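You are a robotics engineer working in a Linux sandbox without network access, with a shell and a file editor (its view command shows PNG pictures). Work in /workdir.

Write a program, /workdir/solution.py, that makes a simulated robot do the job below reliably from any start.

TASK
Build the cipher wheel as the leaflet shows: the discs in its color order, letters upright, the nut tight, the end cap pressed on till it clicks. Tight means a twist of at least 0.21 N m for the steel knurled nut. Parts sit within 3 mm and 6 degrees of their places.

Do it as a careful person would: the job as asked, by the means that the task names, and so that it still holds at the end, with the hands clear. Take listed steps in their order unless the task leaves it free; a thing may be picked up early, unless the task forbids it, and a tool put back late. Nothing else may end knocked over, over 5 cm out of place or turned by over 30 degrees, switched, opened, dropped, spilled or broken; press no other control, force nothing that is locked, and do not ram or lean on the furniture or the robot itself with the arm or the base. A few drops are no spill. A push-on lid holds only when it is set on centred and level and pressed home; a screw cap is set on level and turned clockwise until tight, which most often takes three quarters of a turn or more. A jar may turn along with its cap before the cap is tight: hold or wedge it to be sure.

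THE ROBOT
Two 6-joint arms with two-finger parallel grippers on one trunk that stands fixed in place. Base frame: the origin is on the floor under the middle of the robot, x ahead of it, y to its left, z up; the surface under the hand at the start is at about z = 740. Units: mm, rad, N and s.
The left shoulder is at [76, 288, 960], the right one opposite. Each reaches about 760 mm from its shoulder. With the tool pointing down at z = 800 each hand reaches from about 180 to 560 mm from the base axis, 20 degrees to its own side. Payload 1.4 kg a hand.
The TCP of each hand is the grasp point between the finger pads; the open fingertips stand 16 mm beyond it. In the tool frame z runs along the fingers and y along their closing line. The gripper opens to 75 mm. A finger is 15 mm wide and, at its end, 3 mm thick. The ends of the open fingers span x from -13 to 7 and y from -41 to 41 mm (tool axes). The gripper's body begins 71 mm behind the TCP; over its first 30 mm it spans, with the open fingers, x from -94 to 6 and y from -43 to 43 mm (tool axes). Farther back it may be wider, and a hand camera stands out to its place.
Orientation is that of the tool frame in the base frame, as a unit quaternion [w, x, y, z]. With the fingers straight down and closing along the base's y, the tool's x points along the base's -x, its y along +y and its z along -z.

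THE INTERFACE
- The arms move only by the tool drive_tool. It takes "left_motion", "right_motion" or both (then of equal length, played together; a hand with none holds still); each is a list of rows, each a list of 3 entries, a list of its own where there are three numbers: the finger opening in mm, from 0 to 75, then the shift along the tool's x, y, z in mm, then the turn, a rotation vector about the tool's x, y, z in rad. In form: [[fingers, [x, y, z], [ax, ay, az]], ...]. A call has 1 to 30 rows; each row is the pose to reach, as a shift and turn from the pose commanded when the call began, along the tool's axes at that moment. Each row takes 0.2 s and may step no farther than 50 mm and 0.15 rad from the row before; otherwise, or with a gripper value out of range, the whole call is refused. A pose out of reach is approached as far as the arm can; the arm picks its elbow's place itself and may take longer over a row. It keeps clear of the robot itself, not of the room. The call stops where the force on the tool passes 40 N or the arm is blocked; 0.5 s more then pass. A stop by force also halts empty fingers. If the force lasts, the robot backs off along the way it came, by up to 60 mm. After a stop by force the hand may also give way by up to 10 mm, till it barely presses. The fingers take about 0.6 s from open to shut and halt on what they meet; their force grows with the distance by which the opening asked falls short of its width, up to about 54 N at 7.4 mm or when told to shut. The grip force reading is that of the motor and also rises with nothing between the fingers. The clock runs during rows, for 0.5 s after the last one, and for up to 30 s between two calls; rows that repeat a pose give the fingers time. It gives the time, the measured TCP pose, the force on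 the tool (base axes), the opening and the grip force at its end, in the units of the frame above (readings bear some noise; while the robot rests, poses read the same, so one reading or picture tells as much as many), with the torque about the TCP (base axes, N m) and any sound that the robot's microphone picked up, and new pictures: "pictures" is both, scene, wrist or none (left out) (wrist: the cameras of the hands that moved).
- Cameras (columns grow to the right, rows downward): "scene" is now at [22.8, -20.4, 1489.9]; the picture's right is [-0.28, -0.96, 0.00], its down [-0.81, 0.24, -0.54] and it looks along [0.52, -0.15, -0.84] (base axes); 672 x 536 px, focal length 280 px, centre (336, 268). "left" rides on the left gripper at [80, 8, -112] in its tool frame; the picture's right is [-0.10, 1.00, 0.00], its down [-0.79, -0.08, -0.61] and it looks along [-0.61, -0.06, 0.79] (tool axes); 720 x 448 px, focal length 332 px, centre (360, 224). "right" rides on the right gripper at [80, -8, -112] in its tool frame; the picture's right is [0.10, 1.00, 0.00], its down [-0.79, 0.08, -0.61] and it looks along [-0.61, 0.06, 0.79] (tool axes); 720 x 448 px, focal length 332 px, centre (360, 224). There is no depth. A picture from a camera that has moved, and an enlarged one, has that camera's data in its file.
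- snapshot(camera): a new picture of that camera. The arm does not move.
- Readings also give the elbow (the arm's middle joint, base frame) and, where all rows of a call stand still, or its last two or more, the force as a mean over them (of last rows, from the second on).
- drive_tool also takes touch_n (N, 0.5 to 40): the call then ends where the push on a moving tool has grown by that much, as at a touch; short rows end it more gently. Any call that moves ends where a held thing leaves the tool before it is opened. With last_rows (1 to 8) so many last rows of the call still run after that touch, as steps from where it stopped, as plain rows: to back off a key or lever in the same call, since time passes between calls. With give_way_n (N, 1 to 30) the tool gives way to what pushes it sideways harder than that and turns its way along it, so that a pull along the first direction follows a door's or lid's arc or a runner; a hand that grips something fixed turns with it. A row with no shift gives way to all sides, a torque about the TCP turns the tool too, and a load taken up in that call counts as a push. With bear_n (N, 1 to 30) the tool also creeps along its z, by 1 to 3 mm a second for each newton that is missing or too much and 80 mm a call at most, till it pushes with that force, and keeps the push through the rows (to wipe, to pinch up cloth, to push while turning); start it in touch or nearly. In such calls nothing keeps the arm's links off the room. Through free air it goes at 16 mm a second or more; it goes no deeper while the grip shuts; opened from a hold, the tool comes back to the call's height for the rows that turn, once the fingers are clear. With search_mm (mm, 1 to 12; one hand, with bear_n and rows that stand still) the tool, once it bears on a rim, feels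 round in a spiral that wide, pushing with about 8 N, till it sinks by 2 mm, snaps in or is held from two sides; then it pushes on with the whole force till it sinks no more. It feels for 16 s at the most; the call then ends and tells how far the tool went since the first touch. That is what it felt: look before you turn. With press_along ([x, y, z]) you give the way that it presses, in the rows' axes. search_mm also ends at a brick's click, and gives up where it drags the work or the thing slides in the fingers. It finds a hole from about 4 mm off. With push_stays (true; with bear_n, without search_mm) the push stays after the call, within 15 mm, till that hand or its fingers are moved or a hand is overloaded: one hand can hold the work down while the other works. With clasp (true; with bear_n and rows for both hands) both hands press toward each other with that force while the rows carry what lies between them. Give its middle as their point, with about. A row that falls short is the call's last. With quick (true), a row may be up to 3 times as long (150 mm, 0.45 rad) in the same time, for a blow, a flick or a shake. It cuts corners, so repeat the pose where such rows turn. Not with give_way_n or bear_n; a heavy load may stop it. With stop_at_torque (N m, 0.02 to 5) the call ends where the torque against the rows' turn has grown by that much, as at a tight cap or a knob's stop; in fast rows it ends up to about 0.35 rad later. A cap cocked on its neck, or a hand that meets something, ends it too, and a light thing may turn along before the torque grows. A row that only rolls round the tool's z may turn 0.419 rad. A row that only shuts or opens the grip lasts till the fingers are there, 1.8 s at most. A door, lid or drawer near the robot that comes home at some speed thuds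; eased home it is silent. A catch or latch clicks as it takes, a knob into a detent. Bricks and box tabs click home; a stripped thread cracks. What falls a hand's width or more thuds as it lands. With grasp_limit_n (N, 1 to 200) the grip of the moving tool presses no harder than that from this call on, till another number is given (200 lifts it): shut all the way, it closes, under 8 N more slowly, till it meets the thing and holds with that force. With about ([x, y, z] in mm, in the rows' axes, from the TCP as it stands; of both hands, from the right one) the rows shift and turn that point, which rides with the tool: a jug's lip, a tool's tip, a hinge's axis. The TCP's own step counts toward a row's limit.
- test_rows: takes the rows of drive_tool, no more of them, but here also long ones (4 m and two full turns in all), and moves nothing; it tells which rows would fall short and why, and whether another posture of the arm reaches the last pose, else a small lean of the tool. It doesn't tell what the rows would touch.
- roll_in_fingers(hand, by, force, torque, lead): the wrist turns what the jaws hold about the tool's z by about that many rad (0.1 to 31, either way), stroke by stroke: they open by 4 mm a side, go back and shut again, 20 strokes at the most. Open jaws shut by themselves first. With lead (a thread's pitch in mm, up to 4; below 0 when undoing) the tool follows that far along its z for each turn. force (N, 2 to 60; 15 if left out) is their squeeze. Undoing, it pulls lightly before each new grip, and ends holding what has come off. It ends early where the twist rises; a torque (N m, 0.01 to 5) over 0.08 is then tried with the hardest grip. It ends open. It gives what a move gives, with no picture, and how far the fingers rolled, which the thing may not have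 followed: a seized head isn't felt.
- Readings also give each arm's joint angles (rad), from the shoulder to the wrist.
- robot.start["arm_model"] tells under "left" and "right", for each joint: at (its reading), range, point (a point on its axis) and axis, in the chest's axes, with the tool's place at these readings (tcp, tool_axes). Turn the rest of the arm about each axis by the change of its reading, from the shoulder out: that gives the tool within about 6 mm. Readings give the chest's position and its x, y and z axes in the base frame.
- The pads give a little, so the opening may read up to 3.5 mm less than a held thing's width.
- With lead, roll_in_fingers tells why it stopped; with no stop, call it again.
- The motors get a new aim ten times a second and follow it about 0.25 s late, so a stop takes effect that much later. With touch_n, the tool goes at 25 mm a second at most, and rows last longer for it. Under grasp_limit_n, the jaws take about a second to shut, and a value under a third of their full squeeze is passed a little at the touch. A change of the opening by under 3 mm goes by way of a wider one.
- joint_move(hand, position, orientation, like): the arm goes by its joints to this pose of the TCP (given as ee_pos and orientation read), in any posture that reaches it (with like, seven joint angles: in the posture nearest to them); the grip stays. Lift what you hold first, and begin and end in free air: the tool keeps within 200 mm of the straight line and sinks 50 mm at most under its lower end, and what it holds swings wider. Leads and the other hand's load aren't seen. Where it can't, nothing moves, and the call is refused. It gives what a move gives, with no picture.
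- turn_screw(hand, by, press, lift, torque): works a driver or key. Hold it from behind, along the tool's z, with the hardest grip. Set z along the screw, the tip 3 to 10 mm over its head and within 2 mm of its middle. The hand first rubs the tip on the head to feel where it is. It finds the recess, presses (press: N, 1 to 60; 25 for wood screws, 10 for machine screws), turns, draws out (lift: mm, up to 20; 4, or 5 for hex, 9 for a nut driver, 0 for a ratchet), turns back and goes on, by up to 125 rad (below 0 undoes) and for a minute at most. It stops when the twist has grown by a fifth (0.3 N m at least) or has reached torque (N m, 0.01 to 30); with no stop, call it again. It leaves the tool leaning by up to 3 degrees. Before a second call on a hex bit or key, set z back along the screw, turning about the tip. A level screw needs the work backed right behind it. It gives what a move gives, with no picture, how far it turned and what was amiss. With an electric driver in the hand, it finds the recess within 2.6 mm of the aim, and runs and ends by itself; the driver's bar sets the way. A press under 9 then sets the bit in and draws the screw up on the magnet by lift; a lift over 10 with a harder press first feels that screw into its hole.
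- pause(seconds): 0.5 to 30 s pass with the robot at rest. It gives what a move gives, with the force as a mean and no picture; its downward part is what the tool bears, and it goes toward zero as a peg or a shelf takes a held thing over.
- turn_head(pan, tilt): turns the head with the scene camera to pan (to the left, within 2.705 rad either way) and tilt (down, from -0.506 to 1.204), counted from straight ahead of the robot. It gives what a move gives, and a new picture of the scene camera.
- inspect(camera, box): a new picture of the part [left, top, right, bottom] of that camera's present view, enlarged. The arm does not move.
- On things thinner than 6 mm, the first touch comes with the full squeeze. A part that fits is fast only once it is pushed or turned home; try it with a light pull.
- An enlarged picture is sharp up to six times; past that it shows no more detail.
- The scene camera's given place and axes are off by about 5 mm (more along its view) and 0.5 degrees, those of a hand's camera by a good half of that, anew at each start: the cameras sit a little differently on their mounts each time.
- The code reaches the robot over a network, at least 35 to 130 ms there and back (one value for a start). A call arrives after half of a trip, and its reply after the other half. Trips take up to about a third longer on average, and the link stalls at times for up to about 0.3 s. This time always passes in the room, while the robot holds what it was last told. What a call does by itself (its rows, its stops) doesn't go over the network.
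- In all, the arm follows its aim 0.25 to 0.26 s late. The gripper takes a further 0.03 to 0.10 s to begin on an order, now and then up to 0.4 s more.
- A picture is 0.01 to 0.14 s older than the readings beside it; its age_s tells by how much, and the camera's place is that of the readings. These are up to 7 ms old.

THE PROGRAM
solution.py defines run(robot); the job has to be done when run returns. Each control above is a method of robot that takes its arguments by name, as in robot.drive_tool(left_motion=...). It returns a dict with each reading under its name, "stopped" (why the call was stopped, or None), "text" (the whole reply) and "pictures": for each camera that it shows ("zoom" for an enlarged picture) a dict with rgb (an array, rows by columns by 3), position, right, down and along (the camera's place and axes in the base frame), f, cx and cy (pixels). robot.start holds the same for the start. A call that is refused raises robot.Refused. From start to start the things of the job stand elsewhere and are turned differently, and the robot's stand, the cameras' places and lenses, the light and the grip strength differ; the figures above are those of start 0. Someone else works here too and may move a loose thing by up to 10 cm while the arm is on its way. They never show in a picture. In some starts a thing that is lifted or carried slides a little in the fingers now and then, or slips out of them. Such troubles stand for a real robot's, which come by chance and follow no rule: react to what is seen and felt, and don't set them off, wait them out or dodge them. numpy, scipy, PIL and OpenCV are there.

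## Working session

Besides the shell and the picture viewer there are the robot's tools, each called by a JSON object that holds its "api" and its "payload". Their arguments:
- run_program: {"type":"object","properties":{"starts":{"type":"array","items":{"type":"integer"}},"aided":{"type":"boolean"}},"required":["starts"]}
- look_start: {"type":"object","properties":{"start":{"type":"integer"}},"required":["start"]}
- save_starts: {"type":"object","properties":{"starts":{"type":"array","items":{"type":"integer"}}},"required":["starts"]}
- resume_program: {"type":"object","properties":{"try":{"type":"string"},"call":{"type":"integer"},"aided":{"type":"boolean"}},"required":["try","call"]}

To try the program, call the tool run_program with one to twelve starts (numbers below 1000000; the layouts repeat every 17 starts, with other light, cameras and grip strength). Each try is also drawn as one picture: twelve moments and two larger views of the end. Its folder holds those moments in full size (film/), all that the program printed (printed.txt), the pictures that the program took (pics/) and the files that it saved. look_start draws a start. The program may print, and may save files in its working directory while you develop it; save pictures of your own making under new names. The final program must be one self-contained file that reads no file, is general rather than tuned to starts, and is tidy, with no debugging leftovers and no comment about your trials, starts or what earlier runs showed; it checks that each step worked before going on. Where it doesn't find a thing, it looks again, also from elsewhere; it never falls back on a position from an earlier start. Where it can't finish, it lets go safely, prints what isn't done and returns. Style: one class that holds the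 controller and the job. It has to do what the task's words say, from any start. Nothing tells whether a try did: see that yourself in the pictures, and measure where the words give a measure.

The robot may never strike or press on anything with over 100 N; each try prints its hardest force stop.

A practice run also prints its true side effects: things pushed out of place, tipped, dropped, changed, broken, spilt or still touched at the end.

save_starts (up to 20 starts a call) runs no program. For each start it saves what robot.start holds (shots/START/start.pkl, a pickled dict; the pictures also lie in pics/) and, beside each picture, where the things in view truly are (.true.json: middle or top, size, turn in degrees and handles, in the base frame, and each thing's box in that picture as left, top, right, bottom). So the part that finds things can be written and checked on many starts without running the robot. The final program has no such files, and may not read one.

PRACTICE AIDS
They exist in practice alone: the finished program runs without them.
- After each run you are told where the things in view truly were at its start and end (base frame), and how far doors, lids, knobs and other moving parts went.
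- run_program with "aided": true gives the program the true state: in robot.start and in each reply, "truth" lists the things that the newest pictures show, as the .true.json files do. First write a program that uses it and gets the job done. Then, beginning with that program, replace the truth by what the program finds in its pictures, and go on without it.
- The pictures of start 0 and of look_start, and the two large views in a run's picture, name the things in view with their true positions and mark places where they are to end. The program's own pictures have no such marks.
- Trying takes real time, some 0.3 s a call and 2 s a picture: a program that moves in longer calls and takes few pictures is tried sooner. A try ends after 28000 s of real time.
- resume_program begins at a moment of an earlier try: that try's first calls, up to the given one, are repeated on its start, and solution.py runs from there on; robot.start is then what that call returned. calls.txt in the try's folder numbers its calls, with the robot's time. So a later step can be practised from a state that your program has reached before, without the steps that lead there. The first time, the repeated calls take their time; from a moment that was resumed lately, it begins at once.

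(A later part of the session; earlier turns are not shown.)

```bash
cd /workdir && sed -n 1,560p src/e_job.py
```

```text
# ---------------------------------------------------------------- the job

TILTS = np.arange(-30, 41, 5) * DEGREE
STROKE_TILTS = np.arange(0, 31, 5) * DEGREE
TURNS = np.arange(-180, 180, 10) * DEGREE
# Where a part is tried, in turn, around the place at which it seems to go in.
OFFSETS = np.vstack([np.zeros((2, 3)), circle(0, 0, 3, np.array([0, 3, 1, 4, 2, 5]) * math.pi / 3)])
# The match at which a thing counts as seen, as seen in its place on the foot, and as plainly seen.
SURE, SEATED, PLAIN = 0.22, 0.25, 0.33
# How far the lean of an arm may change over a short way.
STEADY = 0.15 * DEGREE
TRIES = 7


def make_thing(name, solids, width=0.0, opening=0.0, tip=0.0, seat=0.0, **more):
    """A thing of the job. It is grasped with the fingertips at the height tip, where it is width wide.

    On the foot it belongs at x. Its underside meets the foot at the height entry, is let go at lowest,
    after it has been lowered by fall, and ends at seat. A part is adrift from when it is grasped until
    it is known to stand again: if it leaves the fingers meanwhile, it may lie anyhow, most likely near its
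    trail, the last stretch along which it was carried. Misses are places where it was looked for in vain,
    and balks are poses in which the fingers did not get down beside it.
    """
    usual = {"place": None, "last_place": None, "slot": None, "last_slot": None, "adrift": False, "trail": None,
             "misses": [], "balks": [], "x": 0.0, "entry": AXLE_TOP, "lowest": seat, "rise": 44, "tilt": 26 * DEGREE,
             "offsets": (0,), "plain": PLAIN}
    thing = SimpleNamespace(name=name, solids=solids, width=width, opening=opening, tip=tip, seat=seat, **usual | more)
    thing.fall = thing.entry + HOVER - thing.lowest
    return thing


def first_good(plans):
    """The first of the plans that costs little, or else the cheapest; None if there is none."""
    tried = []
    for plan in filter(None, plans):
        tried.append(plan)
        if plan.cost < 6:
            break
    return min(tried, key=lambda plan: plan.cost, default=None)


class CipherWheelBuilder:
    def __init__(self, robot):
        self.robot, self.state, self.random = robot, robot.start, np.random.default_rng(0)
        self.arms = [SimpleNamespace(name=name, side=side, lean=np.eye(3), shift=np.zeros(3), camera=None,
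                                     opening=75.0, held=None, grip=None, grasp=None, parked=False)
                     for name, side in SIDE.items()]
        self.foot = make_thing("foot", foot_solids(), 7.8, 50, 85, rise=20)
        self.holder = make_thing("post holder", [])
        self.discs = [make_thing(f"{colour} disc", [DISC._replace(colour=colour)], 47, 66, 2.5, seat,
                                 lowest=max(seat, DISC_RELEASE))
                      for colour, seat in zip(DISC_ORDER, PLATE_TOP + DISC_HEIGHT * np.arange(len(DISC_ORDER)))]
        self.posts = [make_thing(f"{name} post", list(POST), 13, 30, 83, POST_SEAT, entry=PLATE_TOP, tilt=31 * DEGREE,
                                 slot=sign * HOLDER_SPAN, x=sign * POST_SPAN)
                      for name, sign in (("first", 1), ("second", -1))]
        self.bridge = make_thing("bridge", [BRIDGE], 23, 45, 2, BRIDGE_SEAT, offsets=spread(40, 20), plain=0.55)
        self.nut = make_thing("nut", [NUT], 28, 52, 3, THREAD_TOP, lowest=NUT_RELEASE)
        self.cap = make_thing("end cap", [CAP], 14.4, 40, 5, CAP_SEAT)
        self.built, self.nut_height, self.heard, self.setbacks = [], THREAD_TOP, "", 0
        self.scene, self.table, self.clutter = None, None, np.zeros((0, 3))
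        self.surveyed, self.calibrated = False, False
        self.update_models()

    # ---- the map

    def update_models(self):
        self.holder.solids = holder_solids([post.slot for post in self.posts if post.slot])
        self.foot.solids = foot_solids([disc.solids[0].colour for disc in self.discs if disc in self.built],
                                       [post.x for post in self.posts if post in self.built], self.bridge in self.built,
                                       self.nut_height if self.nut in self.built else None, self.cap in self.built)

    def loose_things(self):
        """The things that are on the table by themselves, the larger ones first."""
        things = [self.foot, self.holder, self.bridge, *self.discs, self.nut, self.cap]
        things += [post for post in self.posts if post.adrift]
        return [thing for thing in things if thing not in self.built and not self.arm_with(thing)]

    def arm_with(self, part):
        return next((arm for arm in self.arms if arm.held is part), None)

    def nearer_arm(self, point):
        return min(self.arms, key=lambda arm: radius_of(arm, point))

    def slot_place(self, slot):
        return frame(to_world(self.holder.place, [slot, 0, HOLDER.high - TENON]), axes=self.holder.place.axes)

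    def place_of(self, part):
        return self.slot_place(part.slot) if part.slot else part.place

    def is_toppled(self, part):
        return lean_of(self.place_of(part)) > TOPPLED

    def seat_of(self, part, height):
        return frame(to_world(self.foot.place, [part.x, 0, height]), axes=self.foot.place.axes)

    def obstacles(self, without=None):
        points = np.vstack([self.clutter] + [to_world(thing.place, surface_points(thing.solids))
                                             for thing in self.loose_things() if thing.place])
        if without is None or self.place_of(without) is None:
            return points
        local = to_local(self.place_of(without), points)
        return points[np.all([solid_distance(solid, local) > 1 for solid in without.solids], axis=0)]

    def in_the_open(self, points):
        """Those points that are not behind the leaflet: it may hide things, and its drawings look like the parts."""
        return points[pixels_at(self.scene.behind_leaflet, project(self.scene, points)) == 0]

    def table_spots(self, spacing):
        return self.in_the_open(grid(np.arange(260, 560, spacing), np.arange(-340, 440, spacing), [TABLE]))

    def likely(self, origins, thing):
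        """Those origins at which the thing would not overlap another one; for a dropped part, those near its trail."""
        origins = self.in_the_open(origins)
        if thing.adrift:
            return origins[cKDTree(thing.trail[:, :2]).query(origins[:, :2])[0] < 70 + 60 * self.setbacks]
        for other in self.loose_things():
            if other is not thing and other.place and not other.adrift:
                distance = solid_distance(other.solids[0], to_local(other.place, origins))
                origins = origins[distance > thing.solids[0].size[-1] - 8]
        return origins

    def lies_flat(self, thing, place):
        """Whether at that place the thing is on its side, with nothing but the table under it."""
        axis = np.linspace(0, max(solid.high for solid in thing.solids) * UP, 12)
        under = to_world(place, axis) * [1, 1, 0] + (TABLE + 5) * UP
        return abs(place.axes[2, 2]) < ASLANT and all(
            solid_distance(other.solids[0], to_local(other.place, under)).min() > 0
            for other in self.loose_things() if other.place and other is not thing)

    def give_up_slots(self):
        """Where the holder is not found with its posts, they count as knocked out of it."""
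        for post in self.posts:
            if post.slot:
                post.last_slot, post.slot, post.adrift, post.trail = post.slot, None, True, np.array(self.holder.misses)
        self.holder.misses.clear()
        self.update_models()

    def set_place(self, thing, seen, earlier):
        if not thing.adrift:
            thing.place = standing(seen, earlier)
        elif thing in self.posts and seen.axes[:, 2] @ (earlier or seen).axes[:, 2] < -0.5:
            thing.place = end_for_end(seen)
        else:
            thing.place = seen if is_angular(thing.solids) else sloping(seen)

    # ---- moving

    def tool(self, arm):
        w, x, y, z = self.state[arm.name + "_orientation"]
        return frame(self.state[arm.name + "_ee_pos"] + arm.shift,
                     axes=arm.lean @ Rotation.from_quat([x, y, z, w]).as_matrix())

    def pose(self, arm):
        return pose_of(arm, self.tool(arm))

    def gap(self, arm):
        return self.state[arm.name + "_finger_gap"]

    def held_place(self, arm):
        return placed_in(self.tool(arm), arm.grip)

    def drive(self, arm, rows, look=False, **options):
        """Plays the rows (opening, shift, turn) and returns why they were stopped, if they were."""
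        rows = [[float(opening), list(map(float, shift)), list(map(float, turn))] for opening, shift, turn in rows]
        start = arm.held and self.held_place(arm)
        options[arm.name + "_motion"] = rows
        self.state = self.robot.drive_tool(pictures="wrist" if look else "none", **options)
        self.heard += str(self.state.get("heard") or "")
        arm.opening, arm.parked = rows[-1][0], False
        if arm.held:
            arm.held.trail = np.linspace(start.origin, self.held_place(arm).origin, 21)
            if self.gap(arm) < arm.held.width - 4:
                lost, arm.held = arm.held, None
                raise RuntimeError(f"the {lost.name} has slipped out of the fingers")
        return self.state["stopped"]

    def move(self, arm, *corners, opening=None, then=None, speed=40, look=False, **options):
        """Goes through the poses at that opening, and then to another one. An arm that is held up eases off."""
        opening = arm.opening if opening is None else opening
        start = self.pose(arm)
        poses = eased(np.array([start, *corners]), speed)
        for first in range(0, len(poses), 18):
            chunk, axes = poses[first:first + 18], axes_of(start)
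            turns = Rotation.from_matrix(axes.T @ axes_of(chunk)).as_rotvec()
            rows = [(opening, shift, turn) for shift, turn in zip((chunk - start)[:, :3] @ arm.lean.T @ axes, turns)]
            last = first + 18 >= len(poses)
            if last and (look or then is not None):
                rows.append((opening if then is None else then, *rows[-1][1:]))
            stopped = self.drive(arm, rows, look and last, **options)
            if stopped:
                raise RuntimeError(f"the {arm.name} arm was stopped on its way ({stopped})")
            start = chunk[-1]
            lag = (self.tool(arm).origin - start[:3]) @ arm.lean.T @ axes_of(start)
            if np.linalg.norm(lag) > (55 if arm.held is self.foot else 25):
                if "out of reach" not in self.state["text"]:
                    self.drive(arm, [(opening, lag * share, np.zeros(3)) for share in (0.25, 0.5, 0.75, 1)])
                raise RuntimeError(f"the {arm.name} arm does not get where it is sent")

    def travel(self, arm, goal, opening=None, look=True):
        for other in self.arms:
            if other is not arm:
                self.park(other)
        self.go_round(arm, goal, opening, look)

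    def go_round(self, arm, goal, opening, look):
        opening = arm.opening if opening is None else opening
        vias = plan_route(arm, self.pose(arm), goal, opening, self.obstacles(), self.random)
        self.move(arm, *vias, goal, opening=opening, look=look)

    def park(self, arm):
        """Takes the hand to its side, out of the head's view; with no map yet, close by the shoulder."""
        if arm.parked:
            return
        corners = [np.r_[shoulder_of(arm) + [radius * math.cos(yaw), radius * math.sin(yaw), -10], yaw, 0, 0]
                   for radius, yaw in zip([170] * 4, np.linspace(bearing_of(arm, self.tool(arm).origin),
                                                                 arm.side * 55 * DEGREE, 4))]
        if self.table is None:
            self.move(arm, *corners)
        else:
            self.go_round(arm, corners[-1], None, False)
        arm.parked = True

    def feel_down(self, arm, depth, force, look=False):
        """Lowers the tool by depth at the most, and tells whether it has touched something."""
        down = self.tool(arm).axes.T @ arm.lean @ -UP
        steps = np.linspace(0, depth, min(30, math.ceil(max(depth, 1) / 5)) + 1)[1:]
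        return bool(self.drive(arm, [(arm.opening, down * step, np.zeros(3)) for step in steps], look, touch_n=force))

    def set_fingers(self, arm, opening, look=False, **options):
        self.drive(arm, [(opening, np.zeros(3), np.zeros(3))], look, **options)

    # ---- looking

    def survey(self):
        """Finds the loose things and the clutter around them with the head camera."""
        for arm in self.arms:
            self.park(arm)
        if len(self.holder.misses) > 1:
            self.give_up_slots()
        self.look_over_table(0.0 if self.table is None or self.foot.place else self.random.uniform(-0.3, 0.3))
        origins = grid(np.arange(180, 720, 3), spread(540, 3), [TABLE])
        origins = origins[depth_inside(self.table, origins) > -20]
        views = [self.zoom(origins[abs(origins[:, 1] - y) < 150]) for y in (260, -170)]
        # What the robot's stand half hides would not stand out among the rest, so that strip is searched by itself.
        in_strip = past_stand(self.scene.origin, origins) < 15
        searches = list(product(views, (origins[in_strip], origins[~in_strip])))
        earlier = [(thing, thing.place) for thing in self.loose_things()]
        for thing, _ in earlier:
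            thing.place = None
        for thing, place in earlier:
            found = [seen for view, area in searches
                     for seen in search_table(view, thing.solids, self.likely(area, thing))]
            if place:
                found.append(SimpleNamespace(origin=place.origin, axes=place.axes, match=PLAIN))
            for seen in found:
                doubts = sum(np.linalg.norm((seen.origin - miss)[:2]) < 20 for miss in thing.misses)
                seen.match *= 0.6 ** (doubts + bool(place and np.linalg.norm(seen.origin - place.origin) > 130))
            best = max(found, key=lambda seen: seen.match, default=None)
            if best and best.match > SURE:
                self.set_place(thing, best, place)
                for view in views:
                    paint_solids(view.clear, view, thing.solids[thing is self.foot:], best, 0, 1)
        self.update_clutter()

    def look_over_table(self, pan):
        """Takes the head's picture and marks what is accounted for in it: bare table, the leaflet and the arms."""
        self.state = self.robot.turn_head(pan=pan, tilt=1.08)
        self.scene = scene = make_view(self.state["pictures"]["scene"])
        scene.known, scene.leaflet = table_mask(scene), leaflet_points(scene)
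        self.table = table_outline(scene, scene.known)
        scene.behind_leaflet = np.zeros_like(scene.known)
        if len(scene.leaflet):
            paint_hull(scene.behind_leaflet, scene, scene.leaflet, 1, 4)
        scene.known |= scene.behind_leaflet
        for arm in self.arms:
< truncated lines 278-310 >
...]
            if seen.slid:
                arm.grasp = arm.grip
            paint_solids(view.clear, view, arm.held.solids, seen, 0, 2)
        hide_hand(view, tool, self.gap(arm) / 2)
        return view

    def plain_hand_view(self, arm):
        pictures = self.state["pictures"]
        if arm.name not in pictures:
            pictures.update(self.robot.snapshot(camera=arm.name)["pictures"])
        view, tool = make_view(pictures[arm.name]), self.tool(arm)
        if arm.camera:
            vars(view).update(vars(placed_in(tool, arm.camera)))
        return view, tool

    def sight(self, arm, thing, reach, lean=None):
        """Measures a thing with the hand camera, looking wider if it has been moved. Returns the view."""
        view = self.hand_view(arm)
        lean = lean or (1.5 if thing is self.foot else 0.7) * DEGREE
        rise = max(4, min(10, 0.4 * thing.solids[0].size[0])) if reach > 10 else 4
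        find = partial(locate_foot if thing is self.foot else locate, rise=rise, lean=lean)
        find = locate_fallen if thing.adrift else find

        def convinces(place, least):
            return place.match > least or thing is self.foot and place.quality > 0.6

        seen = find(view, thing.solids, thing.place, reach)
        if not convinces(seen, thing.plain):
            middle = to_world(thing.place, thing.solids[0].high / 2 * UP)[:2]
            origins = self.likely(grid(middle[0] + spread(135, 3), middle[1] + spread(135, 3), [TABLE]), thing)
            self.hide_lookalikes(view, thing)
            for start in search_table(view, thing.solids, origins, 2):
                elsewhere = find(view, thing.solids, start if thing.adrift else standing(start, thing.place), 6)
                if elsewhere.match > seen.match and convinces(elsewhere, PLAIN):
                    seen = elsewhere
        if not convinces(seen, SURE) or self.is_taken(thing, seen):
            thing.misses.append(thing.place.origin)
            raise RuntimeError(f"the {thing.name} is not where it was seen")
        if thing in self.posts and self.lies_flat(thing, seen):
            seen = locate(view, thing.solids, levelled(seen), 8, 8, 0.3 * DEGREE)
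        thing.adrift &= thing in self.posts or lean_of(seen) > 0.1 or seen.origin[2] > TABLE + 6
        self.note(arm, view, thing, seen, turned(np.cross(seen.axes[:, 2], UP)) if thing is self.foot else np.eye(3))
        thing.misses.clear()
        return view

    def glance(self, arm, thing, rise):
        """Measures a thing once more from close by, unless it is hidden or in deep shade there."""
        view = self.hand_view(arm)
        seen = locate(view, thing.solids, thing.place, 5, rise, (2 if thing.adrift else 0.7) * DEGREE)
        if seen.match > PLAIN:
            self.note(arm, view, thing, seen, np.eye(3))

    def note(self, arm, view, thing, seen, turn):
        """Enters a sighting in the map. A thing on the table also corrects the arm's height, and its lean by turn."""
        pivot = self.tool(arm).origin
        height = height_of(thing.solids, seen) if thing.adrift else (pivot + turn @ (seen.origin - pivot))[2] - TABLE
        if height < 7 or not thing.adrift or self.lies_flat(thing, seen):
            for place in (view, seen):
                place.origin, place.axes = pivot + turn @ (place.origin - pivot) - height * UP, turn @ place.axes
            arm.lean, arm.shift = turn @ arm.lean, arm.shift - height * UP
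        self.set_place(thing, seen, thing.place)

    def viewpoint(self, arm, point, unrest=0.0):
        """A pose from which the hand camera sees the point; unrest varies the choice."""
        poses = holding_poses(point + 160 * UP, bearing_of(arm, point) + spread(60, 10) * DEGREE, TILTS[TILTS >= 0])
        poses[:, :2] -= (50 + 200 * poses[:, 4:5]) * np.c_[np.cos(poses[:, 3]), np.sin(poses[:, 3])]
        shifts = np.pad(np.vstack([np.zeros(3), circle(0, 30, 70, np.arange(6) * math.pi / 3)]), ((0, 0), (0, 3)))
        plans = []
        for shift in shifts:
            costs = holding_costs(arm, poses + shift, -15, 85, self.obstacles()) + 4 * shift.any()
            costs += np.minimum(viewing_costs(poses + shift, point), 20) + unrest * self.random.random(len(costs))
            plans.append(SimpleNamespace(cost=costs.min(), pose=poses[costs.argmin()] + shift))
        return min(plans, key=lambda plan: plan.cost).pose

    def look_at(self, point, unrest=0.0):
        """Takes the nearer hand's camera to where it sees the point, and returns that arm."""
        arm = self.nearer_arm(point)
        self.travel(arm, self.viewpoint(arm, point, unrest), None if arm.held else 75)
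        return arm

    def require(self, thing):
        """Searches the table with the hand cameras for a thing that the head has not found."""
        if thing.place:
            return
        points = grid([300, 460], [-200, 0, 200, 360], [TABLE])
        if thing.last_place:
            points = points[np.argsort(np.linalg.norm(points - thing.last_place.origin, axis=1))]
        if thing.adrift:
            points = np.vstack([thing.trail[[len(thing.trail) // 2, -1, 0]] * [1, 1, 0] + TABLE * UP, points])
        for look, point in enumerate(self.likely(points, thing) if self.calibrated else ()):
            view = self.hand_view(self.look_at(point, look + self.setbacks))
            origins = self.likely(grid(point[0] + spread(170, 3), point[1] + spread(170, 3), [TABLE]), thing)
            best = max(self.candidates(view, thing, origins), key=lambda seen: seen.match, default=None)
            if best and best.match > 2 * SURE:
                self.set_place(thing, best, None)
                self.update_clutter()
                return
        raise RuntimeError(f"the {thing.name} is not to be seen")

    def hide_lookalikes(self, view, thing):
        """Much else looks like a dropped post, so what is known is left out when one is looked for."""
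        for other in self.loose_things() if thing in self.posts else ():
            if other.place and other is not thing:
                paint_solids(view.clear, view, other.solids[other in (self.foot, self.holder):], other.place, 0, 6)

    def candidates(self, view, part, origins):
        if not part.adrift:
            return search_table(view, part.solids, origins)
        self.hide_lookalikes(view, part)
        starts = sorted(search_table(view, part.solids, origins), key=lambda seen: -seen.match)[:2]
        if part in self.posts and self.holder.place:
            starts.append(self.slot_place(part.last_slot))
        found = [locate_fallen(view, part.solids, start, 10) for start in starts]
        return [seen for seen in found if not self.is_taken(part, seen)]

    def is_taken(self, thing, place):
        """Whether the place is that of the axle or of another post, and so not the dropped thing's."""
        others = [self.seat_of(post, 0) if post in self.built else self.holder.place and self.place_of(post)
                  for post in self.posts if post is not thing]
        middle = to_world(place, thing.solids[0].high / 2 * UP)
        return thing.adrift and any(np.hypot(*(middle - other.origin)[:2]) < 17
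                                    for other in filter(None, [self.foot.place, *others]))

    def shows_seated(self, arm, part, reach):
        """Discs have to be told apart by colour; for the other parts, the outline counts most."""
        view, solids = self.sight(arm, self.foot, reach), moved(part.solids, part.seat, part.x)
        colour = shown_colour(view, solids[-1], self.foot.place)
        view.screens = [(self.foot.solids, self.foot.place)]
        return showing(view, solids, self.foot.place) * (colour if part in self.discs else 0.7 + 0.3 * colour) > SEATED

    def confirm_seated(self, part, arm=None):
        """Looks, from several sides if need be, whether the part is in its place on the foot, and notes it if so."""
        self.built.append(part)
        self.update_models()
        seated, middle = False, self.foot.place.origin + 60 * UP
        try:
            seated = arm and self.shows_seated(arm, part, 8) or any(
                self.shows_seated(self.look_at(middle, unrest), part, 14) for unrest in (3, 6))
        finally:
            if not seated:
                self.built.remove(part)
                self.update_models()
        return seated

    def measure_errors(self, arm):
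        """Finds the camera's place by the fingertips, and returns the arm's lean and shift as judged by the foot."""
        for attempt in range(3):
            self.travel(arm, self.viewpoint(arm, self.foot.place.origin, 3 * attempt), 75)
            view, tool = self.plain_hand_view(arm)
            tips = fit_fingertips(view, tool, self.gap(arm) / 2)
            if tips.quality < 0.5:
                continue
            arm.camera = seen_from(frame(tips.origin, axes=tool.axes), view)
            view = self.hand_view(arm)
            plate = locate(view, [PLATE], self.foot.place, 45, 16, 4 * DEGREE)
            seen = locate_foot(view, self.foot.solids, plate, 8, 8, 3 * DEGREE)
            if seen.match > PLAIN:
                lean = self.foot.place.axes @ seen.axes.T
                return lean, self.foot.place.origin - tool.origin - lean @ (seen.origin - tool.origin)
        raise RuntimeError(f"the {arm.name} camera does not show the foot and the fingertips")

    def calibrate(self):
        """Brings both hands into line with the head's map. That counts only if the foot has stayed put meanwhile."""
        before = self.foot.place
        errors = [self.measure_errors(arm) for arm in self.arms]
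        self.survey()
        corners = outline(PLATE, 0)[0]
        if not self.foot.place or abs(to_world(self.foot.place, corners) - to_world(before, corners)).max() > 5:
            raise RuntimeError("the foot has been moved")
        for arm, (lean, shift) in zip(self.arms, errors):
            arm.lean, arm.shift = lean, shift
        self.calibrated = True

    # ---- choosing hand and pose

    def is_directed(self, part, place):
        """Whether the fingers have to close on the part from two given sides."""
        return part is self.bridge or lean_of(place) > ASLANT

    def holds(self, arm, part, place, rise, opening, offset):
        """The poses in which the arm could hold the part at that place, and their costs, by tilt and yaw."""
        yaws = yaw_of(place) + (np.array([0, math.pi]) if self.is_directed(part, place) else TURNS)
        bearing = bearing_of(arm, place.origin)
        poses = gripping_poses(part, place, bearing + wrapped(yaws - bearing), TILTS, offset)
        costs = holding_costs(arm, poses, rise, opening, self.obstacles(part)) + self.unrest(len(poses))
        costs += viewing_costs(raised(poses, rise), to_world(place, part.solids[0].high * UP))
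        costs += sum(15 * (stride(poses - balk) < 130) for balk in part.balks)
        x, _, z = (-place.axes[:, 2] @ axes_of(poses)).T
        costs += (surplus(abs(np.arctan2(x, z)), STEEPEST - 0.1) / 0.06) ** 2
        return poses.reshape(len(TILTS), -1, 6), costs.reshape(len(TILTS), -1)

    def unrest(self, count):
        """Random costs, so that a step is tried in another way after each setback."""
        return 1.5 * self.setbacks * (self.random.random(count) + self.random.random())

    def plan_transfer(self, part, target, rise, tilts=(-1, 1)):
        """The best arm to bring the part to the target, and its pose for taking it; None if there is none.

        The tool's tilt must suit the target too, unless the part is swivelled in the fingers or stood up on the way.
        """
        best, askew = SimpleNamespace(cost=np.inf), (TILTS < tilts[0]) | (TILTS > tilts[1])
        for arm, offset in product(self.arms, part.offsets):
            poses, take = self.holds(arm, part, self.place_of(part), part.rise, part.opening, offset)
            _, put = self.holds(arm, part, target, rise, part.width + 12, offset)
            put[askew] = put[~askew].min() + 12 if part in self.posts else np.inf
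            if self.is_toppled(part):
                put[:] = put.min()
            costs = take[:, :, None] + put[:, None, :] + 0.5 * arm.parked + math.sqrt(2 * abs(offset))
            if part is self.foot:
                costs[:, ~np.eye(len(TURNS), dtype=bool)] = np.inf
            choice = np.unravel_index(costs.argmin(), costs.shape)[:2]
            if costs.min() < best.cost:
                best = SimpleNamespace(cost=costs.min(), arm=arm, take=poses[choice], take_cost=take[choice],
                                       offset=offset)
        return best if best.cost < np.inf else None

    def plan_relay(self, part, site):
        targets = self.free_places(part, self.nearer_arm(part.place.origin), site)
        return first_good(self.plan_transfer(part, target, part.rise) for target in targets)

    def plan_assembly(self, part):
        """The plan for taking the part straight to the foot; None if it is better moved to a handier place first."""
        plan = self.plan_transfer(part, self.seat_of(part, part.lowest), part.fall, (-11 * DEGREE, part.tilt))
        detour = plan and plan.take_cost > 12 and part not in self.posts and self.plan_relay(part, self.foot.place)
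        return None if detour and detour.cost + 5 < plan.take_cost else plan

    def free_places(self, part, carrier, site):
        """Free places for the part from where it can be taken to the foot's site, the best first."""
        spots = self.table_spots(10)
        size, builder = np.hypot(*(part.solids[0].size + (0,))[:2]), self.nearer_arm(site.origin)
        taken = np.vstack([self.obstacles(part), to_world(site, surface_points(self.foot.solids))])
        room = cKDTree(taken[:, :2]).query(spots[:, :2])[0] - size
        headroom = cKDTree(taken).query(spots + 130 * UP)[0]
        border = depth_inside(self.table, spots) - size
        costs = 10 * (shortfall(room, 40) + shortfall(headroom, 90) + shortfall(border, 40))
        costs += (surplus(radius_of(carrier, spots), 490) + surplus(radius_of(builder, spots), 450)) / 20
        costs += np.linalg.norm(spots - (part.place or part.last_place).origin, axis=1) / 1000
        for _ in range(6):
            spot = spots[costs.argmin()]
            costs[np.linalg.norm(spots - spot, axis=1) < 40] = np.inf
            yield frame(spot, bearing_of(carrier, spot))

    def plan_site(self):
        """The place for the foot from which the arms reach it and the parts best, and the parts that are in its way."""
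        here = self.foot.place
        sites = np.vstack([here.origin, grid(np.arange(280, 520, 10), spread(200, 10), [TABLE])])
        radii = np.array([radius_of(arm, sites) for arm in self.arms])
        costs = np.linalg.norm(sites - here.origin, axis=1) / 150 + 2.0 * (np.arange(len(sites)) > 0)
        costs += surplus(radii, 470).sum(0) / 80 + surplus(radii.min(0), 460) / 25 + 20 * (radii.min(0) > 505)
        plate = PLATE._replace(high=200)
```

```bash
cd /workdir && sed -n 560,1080p src/e_job.py
```

```text
        plate = PLATE._replace(high=200)
        blocking = {}
        for thing in self.loose_things()[1:]:
            points = to_world(thing.place, surface_points(thing.solids[:1]))
            room = solid_distance(plate, (points - sites[:, None]) @ here.axes).min(1)
            direct = np.any([(radius < 520) & (radius_of(arm, thing.place.origin) < 575)
                             for arm, radius in zip(self.arms, radii)], axis=0)
            blocking[thing.name] = room < 14
            if thing is self.holder:
                costs[1:] += 100 * shortfall(room[1:], 40)
                costs += 20 * ~direct
            else:
                costs += 1.5 * (blocking[thing.name] | ~direct)
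        fixed = self.clutter[self.clutter[:, 2] < TABLE + 20]
        room = cKDTree(fixed[:, :2]).query(sites[1:, :2])[0] - math.hypot(*PLATE.size)
        costs[1:] += 10 * shortfall(room, 20) + 100 * shortfall(depth_inside(self.table, sites[1:]), 90)
        best = costs.argmin()
        in_the_way = [part for part in self.loose_things()[2:] if best and blocking[part.name][best]]
        return frame(sites[best], axes=here.axes), in_the_way

    # ---- handling

    def take(self, part, planner):
        """Grasps and lifts the part as the planner says, planning anew if it lies elsewhere. Returns the arm."""
        for _ in range(4):
            plan, axis = planner(), self.place_of(part).axes[:, 2]
            if plan is None:
                return None
            self.travel(plan.arm, raised(plan.take, part.rise), part.opening)
            self.sight(plan.arm, self.holder if part.slot else part, 18)
            change = self.grasp_pose(part, plan) - plan.take
            if np.linalg.norm(change[:3]) < 15 and abs(change[3]) < 0.2 and self.place_of(part).axes[:, 2] @ axis > 0.8:
                self.grasp(plan.arm, part, plan)
                return plan.arm
        raise RuntimeError(f"the {part.name} does not stay in its place")

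    def grasp_pose(self, part, plan):
        place, yaw = self.place_of(part), plan.take[3]
        if self.is_directed(part, place):
            yaw += wrapped(yaw_of(place) - yaw, math.pi)
        return gripping_poses(part, place, [yaw], [plan.take[4]], plan.offset)[0]

    def check_grip(self, arm, part):
        if abs(self.gap(arm) - part.width) > 2.5:
            raise RuntimeError(f"the fingers have not closed on the {part.name}")

    def close_in(self, arm, part, plan):
        """Lowers the open fingers round the part and shuts them. For a low part they first feel for the table."""
        above = min(max(solid.high for solid in part.solids) - part.tip + 8, part.rise)
        self.move(arm, raised(self.grasp_pose(part, plan), above))
        landmark = self.holder if part.slot else part
        low = tip_height(self.grasp_pose(part, plan)) < 5.5

        def height():
            return tip_height(self.pose(arm)) if low else (self.pose(arm) - self.grasp_pose(part, plan))[2]

        for force in (4, 8):
            touched = self.feel_down(arm, height() + 8 * low, force, look=True) and low
            if height() > 6:
                self.glance(arm, landmark, 10)
            if height() < 6:
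                break
        else:
            part.balks.append(plan.take)
            raise RuntimeError(f"the fingers do not get down beside the {part.name}")
        if touched:
            arm.shift = arm.shift - height() * UP
        self.glance(arm, landmark, 0.5 if touched else 3)
        goal = np.r_[raised(self.grasp_pose(part, plan), low)[:4], self.pose(arm)[4:]]
        if touched and self.is_toppled(part):
            goal[2] = self.pose(arm)[2]
        self.move(arm, goal, then=0, grasp_limit_n=200)

    def grasp(self, arm, part, plan):
        """Grasps the part, lifts it and measures how it sits in the fingers."""
        self.close_in(arm, part, plan)
        part.last_place, part.last_slot = self.place_of(part), part.slot or part.last_slot
        if not part.adrift:
            part.trail = part.last_place.origin[None]
        part.place, part.slot, part.adrift, part.balks = None, None, part is not self.foot, []
        self.update_models()
        self.check_grip(arm, part)
        grip = seen_from(self.tool(arm), part.last_place)
        squared = turned(np.cross(grip.axes[:, 2], unit(grip.axes[:, 2] * [1, 0, 1])))
        arm.held = part
        arm.grip = arm.grasp = frame(grip.origin * [1, 0, 1], axes=squared @ grip.axes)
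        self.move(arm, raised(self.pose(arm), 42 if part is self.foot else 28), speed=15, look=True)
        if part is not self.foot and lean_of(part.last_place) < TOPPLED:
            self.hand_view(arm, 1.6)
            arm.grasp = arm.grip

    def upright_tilt(self, arm):
        """The tool's tilt at which its load is upright."""
        x, _, z = -arm.grip.axes[:, 2]
        return math.atan2(x, z)

    def holds_by_top(self, arm):
        return np.linalg.norm(arm.grip.origin - PAD) > arm.held.tip - 10

    def holds_well(self, arm):
        return -16 * DEGREE < self.upright_tilt(arm) < arm.held.tilt + 8 * DEGREE and self.holds_by_top(arm)

    def airy_poses(self, arm, height, tilts):
        """Tool poses, one for each tilt, that have the pads at that height above a free spot of the table."""
        spots, obstacles = self.table_spots(30) + height * UP, self.obstacles()
        room = np.minimum(cKDTree(obstacles[:, :2]).query(spots[:, :2])[0], depth_inside(self.table, spots))
        drawbacks = 20 * shortfall(room, 110) + np.linalg.norm(spots - self.tool(arm).origin, axis=1) / 300
        drawbacks += surplus(abs(radius_of(arm, spots) - 370), 90) / 10
        plans = []
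        for k in np.argsort(drawbacks)[:16]:
            poses = holding_poses(spots[k], bearing_of(arm, spots[k]) + TURNS, tilts)
            poses[:, :3] = spots[k] - axes_of(poses) @ PAD
            costs = holding_costs(arm, poses, 25, arm.held.width, obstacles, tilt_counts=False)
            costs = costs.reshape(len(tilts), -1).max(0) + drawbacks[k]
            plans.append(SimpleNamespace(cost=costs.min(), poses=poses[costs.argmin()::len(TURNS)]))
        best = min(plans, key=lambda plan: plan.cost)
        if best.cost == np.inf:
            raise RuntimeError(f"there is no room to handle the {arm.held.name}")
        return best.poses

    def swivel(self, arm):
        """Stands the held post on the table and, with a light grip, turns the tool about the pads to a handy tilt.

        Tells whether the post is so held that it can be stood up.
        """
        if abs(self.upright_tilt(arm)) > STEEPEST + 8 * DEGREE or not self.holds_by_top(arm):
            return False
        tilts = np.linspace(np.clip(self.upright_tilt(arm), -STEEPEST, STEEPEST), 15 * DEGREE, 5)
        poses = self.airy_poses(arm, np.linalg.norm(arm.grip.origin - PAD), tilts)
        self.travel(arm, raised(poses[0], 25), look=False)
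        self.feel_down(arm, 50, 4)
        end, offset = self.held_place(arm).origin, self.pose(arm) - poses[0]
        if end[2] < TABLE - 18:
            return False
        self.drive(arm, [(0, np.zeros(3), np.zeros(3))] * 3, grasp_limit_n=1)
        try:
            self.move(arm, *[raised(pose + offset, -4 - k) for k, pose in enumerate(poses)], speed=20)
        finally:
            self.set_fingers(arm, 0, grasp_limit_n=200)
        x, _, z = to_local(self.tool(arm), end) - PAD
        swing = turned([0, math.atan2(x, z) - self.upright_tilt(arm), 0])
        arm.grip = frame(PAD + swing @ (arm.grip.origin - PAD), axes=swing @ arm.grip.axes)
        self.move(arm, raised(self.pose(arm), 25), speed=15)
        return True

    def right_post(self, arm):
        """Measures in free air how the held post sits in the fingers, and swivels it if it is askew."""
        for _ in range(3):
            hopeful = self.holds_well(arm) or self.swivel(arm)
            if not hopeful and self.upright_tilt(arm) < -STEEPEST:
                return
            self.travel(arm, self.airy_poses(arm, 155, [25 * DEGREE])[0])
            view, tool = self.plain_hand_view(arm)
            hide_hand(view, tool, self.gap(arm) / 2, front_only=True)
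            arm.grip = arm.grasp = seen_from(tool, find_swung_post(view, tool, placed_in(tool, arm.grip)))
            if self.holds_well(arm) or not hopeful:
                return

    def carrying_pose(self, arm, target, yaw):
        """The tool pose near that yaw which has the held part upright at the target."""
        turn = yaw + math.pi / 2 - math.atan2(arm.grip.axes[1, 1], arm.grip.axes[1, 0])
        if is_angular(arm.held.solids):
            turn += wrapped(yaw_of(target) - turn, math.pi)
        axes = turned(turn * UP) @ arm.grip.axes.T
        return pose_of(arm, frame(target.origin - axes @ arm.grip.origin, axes=axes))

    def plan_putting(self, arm, target, rise):
        """The best yaw of the tool for lowering the held part by rise to the target; None if it is out of reach."""
        now = self.pose(arm)[3]
        yaws = [now] if arm.held is self.foot else bearing_of(arm, target.origin) + TURNS
        poses = np.array([self.carrying_pose(arm, target, yaw) for yaw in yaws])
        costs = holding_costs(arm, poses, rise, arm.held.width + 12, self.obstacles()) + 0.1 * abs(poses[:, 3] - now)
        costs += np.minimum(viewing_costs(raised(poses, rise), target.origin), 20) + self.unrest(len(poses))
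        if arm.held in self.posts:
            behind_discs = np.cos(poses[:, 3] - yaw_of(self.foot.place)) * np.sign(arm.held.x) > 0.6
            costs += 2 * behind_discs
        if costs.min() == np.inf:
            return None
        return SimpleNamespace(cost=costs.min(), yaw=poses[costs.argmin(), 3], target=target)

    def release(self, arm, rise):
        part, arm.held = arm.held, None
        self.set_fingers(arm, part.width + (7 if part in self.posts else 16))
        self.move(arm, raised(self.pose(arm), rise), speed=25, look=True)

    def put_down(self, arm, targets):
        """Sets the held part down upright at the first of the targets that suits the arm."""
        part, clears_table = arm.held, TILTS[0] - 0.1 < self.upright_tilt(arm) < TILTS[-1] + 0.1
        plan = clears_table and first_good(self.plan_putting(arm, target, 30) for target in targets)
        if not plan:
            self.lay_down(arm)
            raise RuntimeError(f"the {part.name} has to be grasped anew")
        target = plan.target
        self.travel(arm, raised(self.carrying_pose(arm, target, plan.yaw), 30), look=False)
        for force in (10, 14) if part is self.foot else (4, 8):
            self.feel_down(arm, self.held_place(arm).origin[2] - target.origin[2] + 14, force)
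            if self.held_place(arm).origin[2] < target.origin[2] + 8:
                break
        part.adrift = False
        self.set_place(part, self.held_place(arm), part.last_place)
        self.release(arm, 62 if part is self.foot else part.rise)
        self.sight(arm, part, 12)

    def lay_down(self, arm):
        """Lowers the load until it touches the table, and lets go: a post as flat as can be, all else as upright."""
        upright = self.upright_tilt(arm)
        flat = upright - math.copysign(math.pi / 2, upright) if arm.held in self.posts else upright
        tilt = np.clip(flat, TILTS[0], TILTS[-1])
        overhang = np.linalg.norm(arm.grip.origin - PAD) * abs(math.cos(tilt - upright))
        pose = self.airy_poses(arm, 10, [tilt, TILTS[-1]])[0]
        self.travel(arm, raised(pose, overhang + 35), look=False)
        self.feel_down(arm, tip_height(self.pose(arm)) + 8, 6)
        self.release(arm, 62)

    def relay(self, part, site):
        """Moves a part to a free place that is handy for the foot's site."""
        arm = self.take(part, partial(self.plan_relay, part, site))
        if arm is None:
            raise RuntimeError(f"the {part.name} is out of reach")
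        self.put_down(arm, self.free_places(part, arm, site))

    def peek(self, arm, part, plan):
        """Takes the held part to the foot, but so far aside that the camera still sees the axle's tip."""
        above = raised(self.carrying_pose(arm, plan.target, plan.yaw), part.fall)
        ahead, left = turned(above[3] * UP).T[:2]
        hidden = part.solids[0].size[0] + 9 - HOVER * math.tan(above[4] + CAMERA_SLANT)
        aside = np.outer([1, 0.5, 0], ahead) * max(hidden, 0) * (part not in self.posts)
        if part is self.bridge:
            aside = np.outer([25, -25, 0], left)
        poses = above + np.pad(aside, ((0, 0), (0, 3)))
        self.travel(arm, poses[np.minimum(reach_margin(arm, poses), 3).argmax()])
        self.sight(arm, self.foot, 14)

    def line_up(self, arm, part, yaw, offset):
        """Brings the held part, by eye, just above where it goes in, or beside that by the offset."""
        for look in range(7):
            if not self.holds_well(arm):
                raise RuntimeError(f"the {part.name} has turned in the fingers")
            target, here = self.seat_of(part, part.entry + 6), self.pose(arm)
            target.origin += offset
            step = self.carrying_pose(arm, target, yaw) - here
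            if abs(step[3:] * [is_angular(part.solids), 1, 1]).max() < (1.5 + 0.5 * look) * DEGREE:
                step = np.r_[target.origin - self.held_place(arm).origin, 0, 0, 0]
                if -4 < step[2] < 2.5:
                    step[2] = 0
                    if look and np.linalg.norm(step) < 0.7 + 0.15 * look:
                        return
            self.move(arm, here + step, speed=20, look=True)
            self.sight(arm, self.foot, 6, STEADY)

    def lower_in(self, arm, part, slack):
        """Lowers the held part by feel, and tells whether it has gone in; it may hang lower than it seems by slack."""
        for force in (5, 9):
            height = self.held_place(arm).origin[2] - TABLE
            self.feel_down(arm, height - part.lowest + 6 * (part.lowest == part.seat), force)
            miss = self.held_place(arm).origin - self.seat_of(part, part.lowest).origin
            if miss[2] < max(4, slack + 2.5):
                return np.hypot(*miss[:2]) < 12
        return False

    def sighting_error(self, arm, part):
        """How far off the part seems to be while it is stuck.

        If it is partly on, it is truly centred. If it rests where it should have gone in, its height is known,
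        and what the picture gets wrong in that, it gets wrong along the line of sight.
        """
        view = self.sight(arm, self.foot, 6, STEADY)
        place = self.held_place(arm).origin
        ray, miss = place - view.origin, place - self.seat_of(part, part.entry).origin
        if miss[2] < -7:
            return miss * [1, 1, 0] * (np.hypot(*miss[:2]) < 6)
        return ray * miss[2] / ray[2] * (miss[2] < 10)

    def insert(self, arm, part, plan):
        """Brings the held part to the foot and feels it in, trying round about if it does not go in at once."""
        self.peek(arm, part, plan)
        error, slack = np.zeros(3), 0
        for offset in OFFSETS:
            self.line_up(arm, part, plan.yaw, error * [1, 1, error[2] > 0] + offset)
            if self.lower_in(arm, part, slack):
                return
            error = self.sighting_error(arm, part)
            slack = max(slack, error[2])
            sunk = TABLE + part.entry - self.held_place(arm).origin[2]
            self.move(arm, raised(self.pose(arm), 8 + max(sunk, 0)), speed=15)
        raise RuntimeError(f"the {part.name} does not go on")

    def press_cap(self, arm):
        for force in (14, 22, 30):
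            if "snap" not in self.heard:
                self.feel_down(arm, force + 10, force)
        if "snap" not in self.heard:
            raise RuntimeError("the end cap does not click")

    # ---- the steps

    def get_ready(self):
        """Calibrates both hands and sets the foot where they reach it."""
        self.require(self.foot)
        self.empty_hands()
        if not self.calibrated:
            self.calibrate()
        for thing in self.loose_things():
            self.require(thing)
        site, in_the_way = self.plan_site()
        for part in in_the_way:
            self.relay(part, site)
        if np.linalg.norm(site.origin - self.foot.place.origin) > 10:
            foot = self.foot
            arm = self.take(foot, lambda: self.plan_transfer(foot, frame(site.origin, axes=foot.place.axes), 62))
            if arm is None:
                raise RuntimeError("the foot is out of reach")
            self.put_down(arm, [frame(site.origin, axes=foot.last_place.axes)])

    def fetch(self, part):
        """Returns the arm that holds the part, and its plan for setting it on the foot."""
        for _ in range(3):
            arm = self.arm_with(part)
            doubtful = arm is not None
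            if not arm:
                self.empty_hands()
                self.require(self.holder if part.slot else part)
                if part in self.posts and not any(post in self.built for post in self.posts):
                    self.order_posts()
                if part in self.posts and self.is_toppled(part):
                    self.choose_top(part)
                arm = self.take(part, lambda: self.plan_assembly(part))
            if not arm:
                if part in self.posts:
                    break
                self.relay(part, self.foot.place)
                continue
            if part in self.posts and (doubtful or not self.holds_well(arm)):
                self.right_post(arm)
            plan = self.holds_well(arm) and self.plan_putting(arm, self.seat_of(part, part.lowest), part.fall)
            if plan:
                return arm, plan
            self.empty_hands()
        raise RuntimeError(f"no hand brings the {part.name} to the foot")

    def has_landed_well(self, part):
        """Looks whether a part that has left the fingers above its seat has gone on."""
        if not part.adrift or self.arm_with(part) or part is self.cap and "snap" not in self.heard:
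            return False
        passed = np.linalg.norm((part.trail - self.seat_of(part, 0).origin)[:, :2], axis=1).min() < 30
        return passed and self.confirm_seated(part)

    def add(self, part):
        self.require(self.foot)
        if self.has_landed_well(part):
            return
        (arm, plan), self.heard = self.fetch(part), ""
        self.insert(arm, part, plan)
        if part is self.cap:
            self.press_cap(arm)
        self.release(arm, max(40, part.fall - 6))
        if not self.confirm_seated(part, arm):
            raise RuntimeError(f"the {part.name} is not seen in its place")

    def order_posts(self):
        """The first post is the one that is easier to take, and goes into the farther hole."""
        first, second = self.posts
        arm = self.nearer_arm(self.place_of(first).origin)
        if radius_of(arm, self.seat_of(first, 0).origin) < radius_of(arm, self.seat_of(second, 0).origin):
            first.x, second.x = second.x, first.x
        if first.slot and second.slot:
            costs = {}
            for _ in range(2):
                first.slot, second.slot = second.slot, first.slot
                plan = self.plan_assembly(first)
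                costs[first.slot] = plan.cost if plan else np.inf
            first.slot, second.slot = sorted(costs, key=costs.get)

    def choose_top(self, post):
        """A post's ends are alike. Of a lying one, the end that is easier to grasp counts as its top."""
        def cost(place):
            post.place = place
            plan = self.plan_assembly(post)
            return plan.cost if plan else np.inf

        post.place = min([post.place, end_for_end(post.place)], key=cost)

    def stroke_poses(self, yaws, tilts):
        return holding_poses(self.foot.place.origin + (NUT_SEAT + 5) * UP, yaws, tilts, PAD * UP)

    def plan_strokes(self):
        """The arm, tilt and range of yaws that turn the nut fastest."""
        best = SimpleNamespace(time=np.inf)
        obstacles = self.obstacles(self.foot)
        for arm in self.arms:
            yaws = bearing_of(arm, self.foot.place.origin) + spread(100, 5) * DEGREE
            for tilt in STROKE_TILTS:
                poses = self.stroke_poses(yaws, [tilt])
                free = (reach_margin(arm, poses) > 5) & (clearance(poses, obstacles, self.nut.opening) > 8)
                runs, count = ndimage.label(free)
                for run in range(1, count + 1):
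                    span = yaws[runs == run]
                    time = 3.5 / (np.ptp(span) + 1e-3) + (2.8 if tilt else 1.0) + tilt + 0.1 * arm.parked
                    if time < best.time and np.ptp(span) > 0.5:
                        best = SimpleNamespace(time=time, arm=arm, tilt=tilt, first=span[-1], last=span[0])
        if best.time == np.inf:
            raise RuntimeError("no hand can turn the nut")
        return best

    def turn_about_axle(self, plan, angle, opening, **options):
        axis = self.tool(plan.arm).axes.T @ UP if plan.tilt else -UP
        angles = np.linspace(0, angle, math.ceil(abs(angle) / (0.14 if plan.tilt else 0.26)) + 1)
        rows = [(opening, np.zeros(3), axis * turn) for turn in angles]
        return self.drive(plan.arm, rows, about=(PAD * UP).tolist(), **options)

    def open_round_nut(self, plan, yaw):
        """Opens the fingers, turns them back to the yaw and centres them on the nut."""
        self.turn_about_axle(plan, yaw - self.pose(plan.arm)[3], self.nut.opening, look=True)
        self.sight(plan.arm, self.foot, 6)
        self.move(plan.arm, self.stroke_poses([yaw], [plan.tilt])[0])

    def tighten(self):
        """Runs the nut down in strokes with a light grip, then twists it tight with a hard one."""
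        self.require(self.foot)
        plan = self.plan_strokes()
        arm = plan.arm
        poses = self.stroke_poses(np.linspace(plan.last, plan.first, 9), STROKE_TILTS)
        entry = poses[holding_costs(arm, poses, 30, self.nut.opening, self.obstacles(self.foot)).argmin()]
        self.travel(arm, raised(entry, 30), self.nut.opening)
        self.sight(arm, self.foot, 14)
        self.move(arm, self.stroke_poses([entry[3]], [entry[4]])[0], speed=15)
        self.move(arm, self.stroke_poses([entry[3]], [plan.tilt])[0], speed=25)
        for _ in range(round(9 * 2 * math.pi / (plan.first - plan.last))):
            self.open_round_nut(plan, plan.first)
            stopped = self.turn_about_axle(plan, plan.last - plan.first, 0, grasp_limit_n=12, stop_at_torque=0.12)
            self.check_grip(arm, self.nut)
            descent = NUT_LEAD * (plan.first - self.pose(arm)[3]) / (2 * math.pi)
            self.nut_height = max(NUT_SEAT, self.nut_height - descent)
            self.update_models()
            if (stopped or self.nut_height == NUT_SEAT) and self.twist_tight(plan):
                break
        else:
            raise RuntimeError("the nut does not get tight")
        self.set_fingers(arm, self.nut.opening)
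        self.move(arm, self.stroke_poses([self.pose(arm)[3]], [entry[4]])[0], speed=25)
        self.move(arm, raised(self.pose(arm), 30), speed=25, look=True)
        view = self.sight(arm, self.foot, 8)
        shown = max(np.arange(NUT_SEAT, THREAD_TOP + 1), key=lambda z: showing(view, moved([NUT], z), self.foot.place))
        if min(shown, self.nut_height) > NUT_SEAT + 2.5:
            raise RuntimeError("the nut sticks above the bridge")
        self.nut_height = NUT_SEAT
        self.update_models()

    def twist_tight(self, plan):
        """Twists the nut in small steps, leaning on it so that the foot stays put. Tells whether it is tight."""
        arm, twists = plan.arm, []
        self.open_round_nut(plan, min(plan.first, plan.last + 2.2))
        self.set_fingers(arm, 0, grasp_limit_n=200)
        self.check_grip(arm, self.nut)
        self.move(arm, raised(self.pose(arm), -10), speed=10)
        while self.pose(arm)[3] > plan.last + 0.05 and len(twists) < 30:
            axis = self.tool(arm).axes.T @ UP
            self.drive(arm, [(0, np.zeros(3), -0.08 * axis)] * 3, about=(PAD * UP).tolist())
            twists.append(self.state[arm.name + "_moment"][2])
            if len(twists) >= 3 and np.median(twists[-3:]) > NUT_TWIST + WRIST_FRICTION + 0.08:
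                tight = True
                break
        else:
            tight = False
        self.move(arm, raised(self.pose(arm), 10), speed=10)
        return tight

    def back_off(self):
        """Opens the empty hands a little and lifts the hands clear of what they were working on."""
        for arm in self.arms:
            if arm.held is self.foot:
                self.put_down(arm, [self.foot.last_place])
            elif not arm.parked:
                if not arm.held:
                    self.set_fingers(arm, min(75, max(arm.opening, self.gap(arm) + 8)))
                self.move(arm, raised(self.pose(arm), 25), speed=15)

    def empty_hands(self):
        for arm in self.arms:
            if arm.held and arm.held not in self.posts and self.foot.place:
                self.put_down(arm, self.free_places(arm.held, arm, self.foot.place))
            elif arm.held:
                self.lay_down(arm)

    def withdraw(self):
        self.empty_hands()
        for arm in self.arms:
            self.park(arm)

    def attempt(self, title, action, tries):
        """Tries the action, with a fresh look at the table after each setback, and tells whether it is done."""
        for self.setbacks in range(tries):
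            try:
                if not self.surveyed:
                    if self.table is not None:
                        self.back_off()
                    self.survey()
                    self.surveyed = True
                action()
                return True
            except (RuntimeError, ValueError, self.robot.Refused) as trouble:
                print(f"Trying to {title}: {trouble}.")
                self.surveyed = False
        return False

    def build(self):
        steps = [("set the foot within reach", self.get_ready)]
        steps += [(f"put on the {part.name}", partial(self.add, part))
                  for part in (*self.discs, *self.posts, self.bridge, self.nut)]
        steps += [("tighten the nut", self.tighten), ("press on the end cap", partial(self.add, self.cap))]
        while steps and self.attempt(*steps[0], TRIES):
            steps.pop(0)
        self.attempt("take the hands away", self.withdraw, 2)
        print("Not done: " + "; ".join(title for title, _ in steps) + "." if steps else "The cipher wheel is built.")


def run(robot):
    CipherWheelBuilder(robot).build()
```

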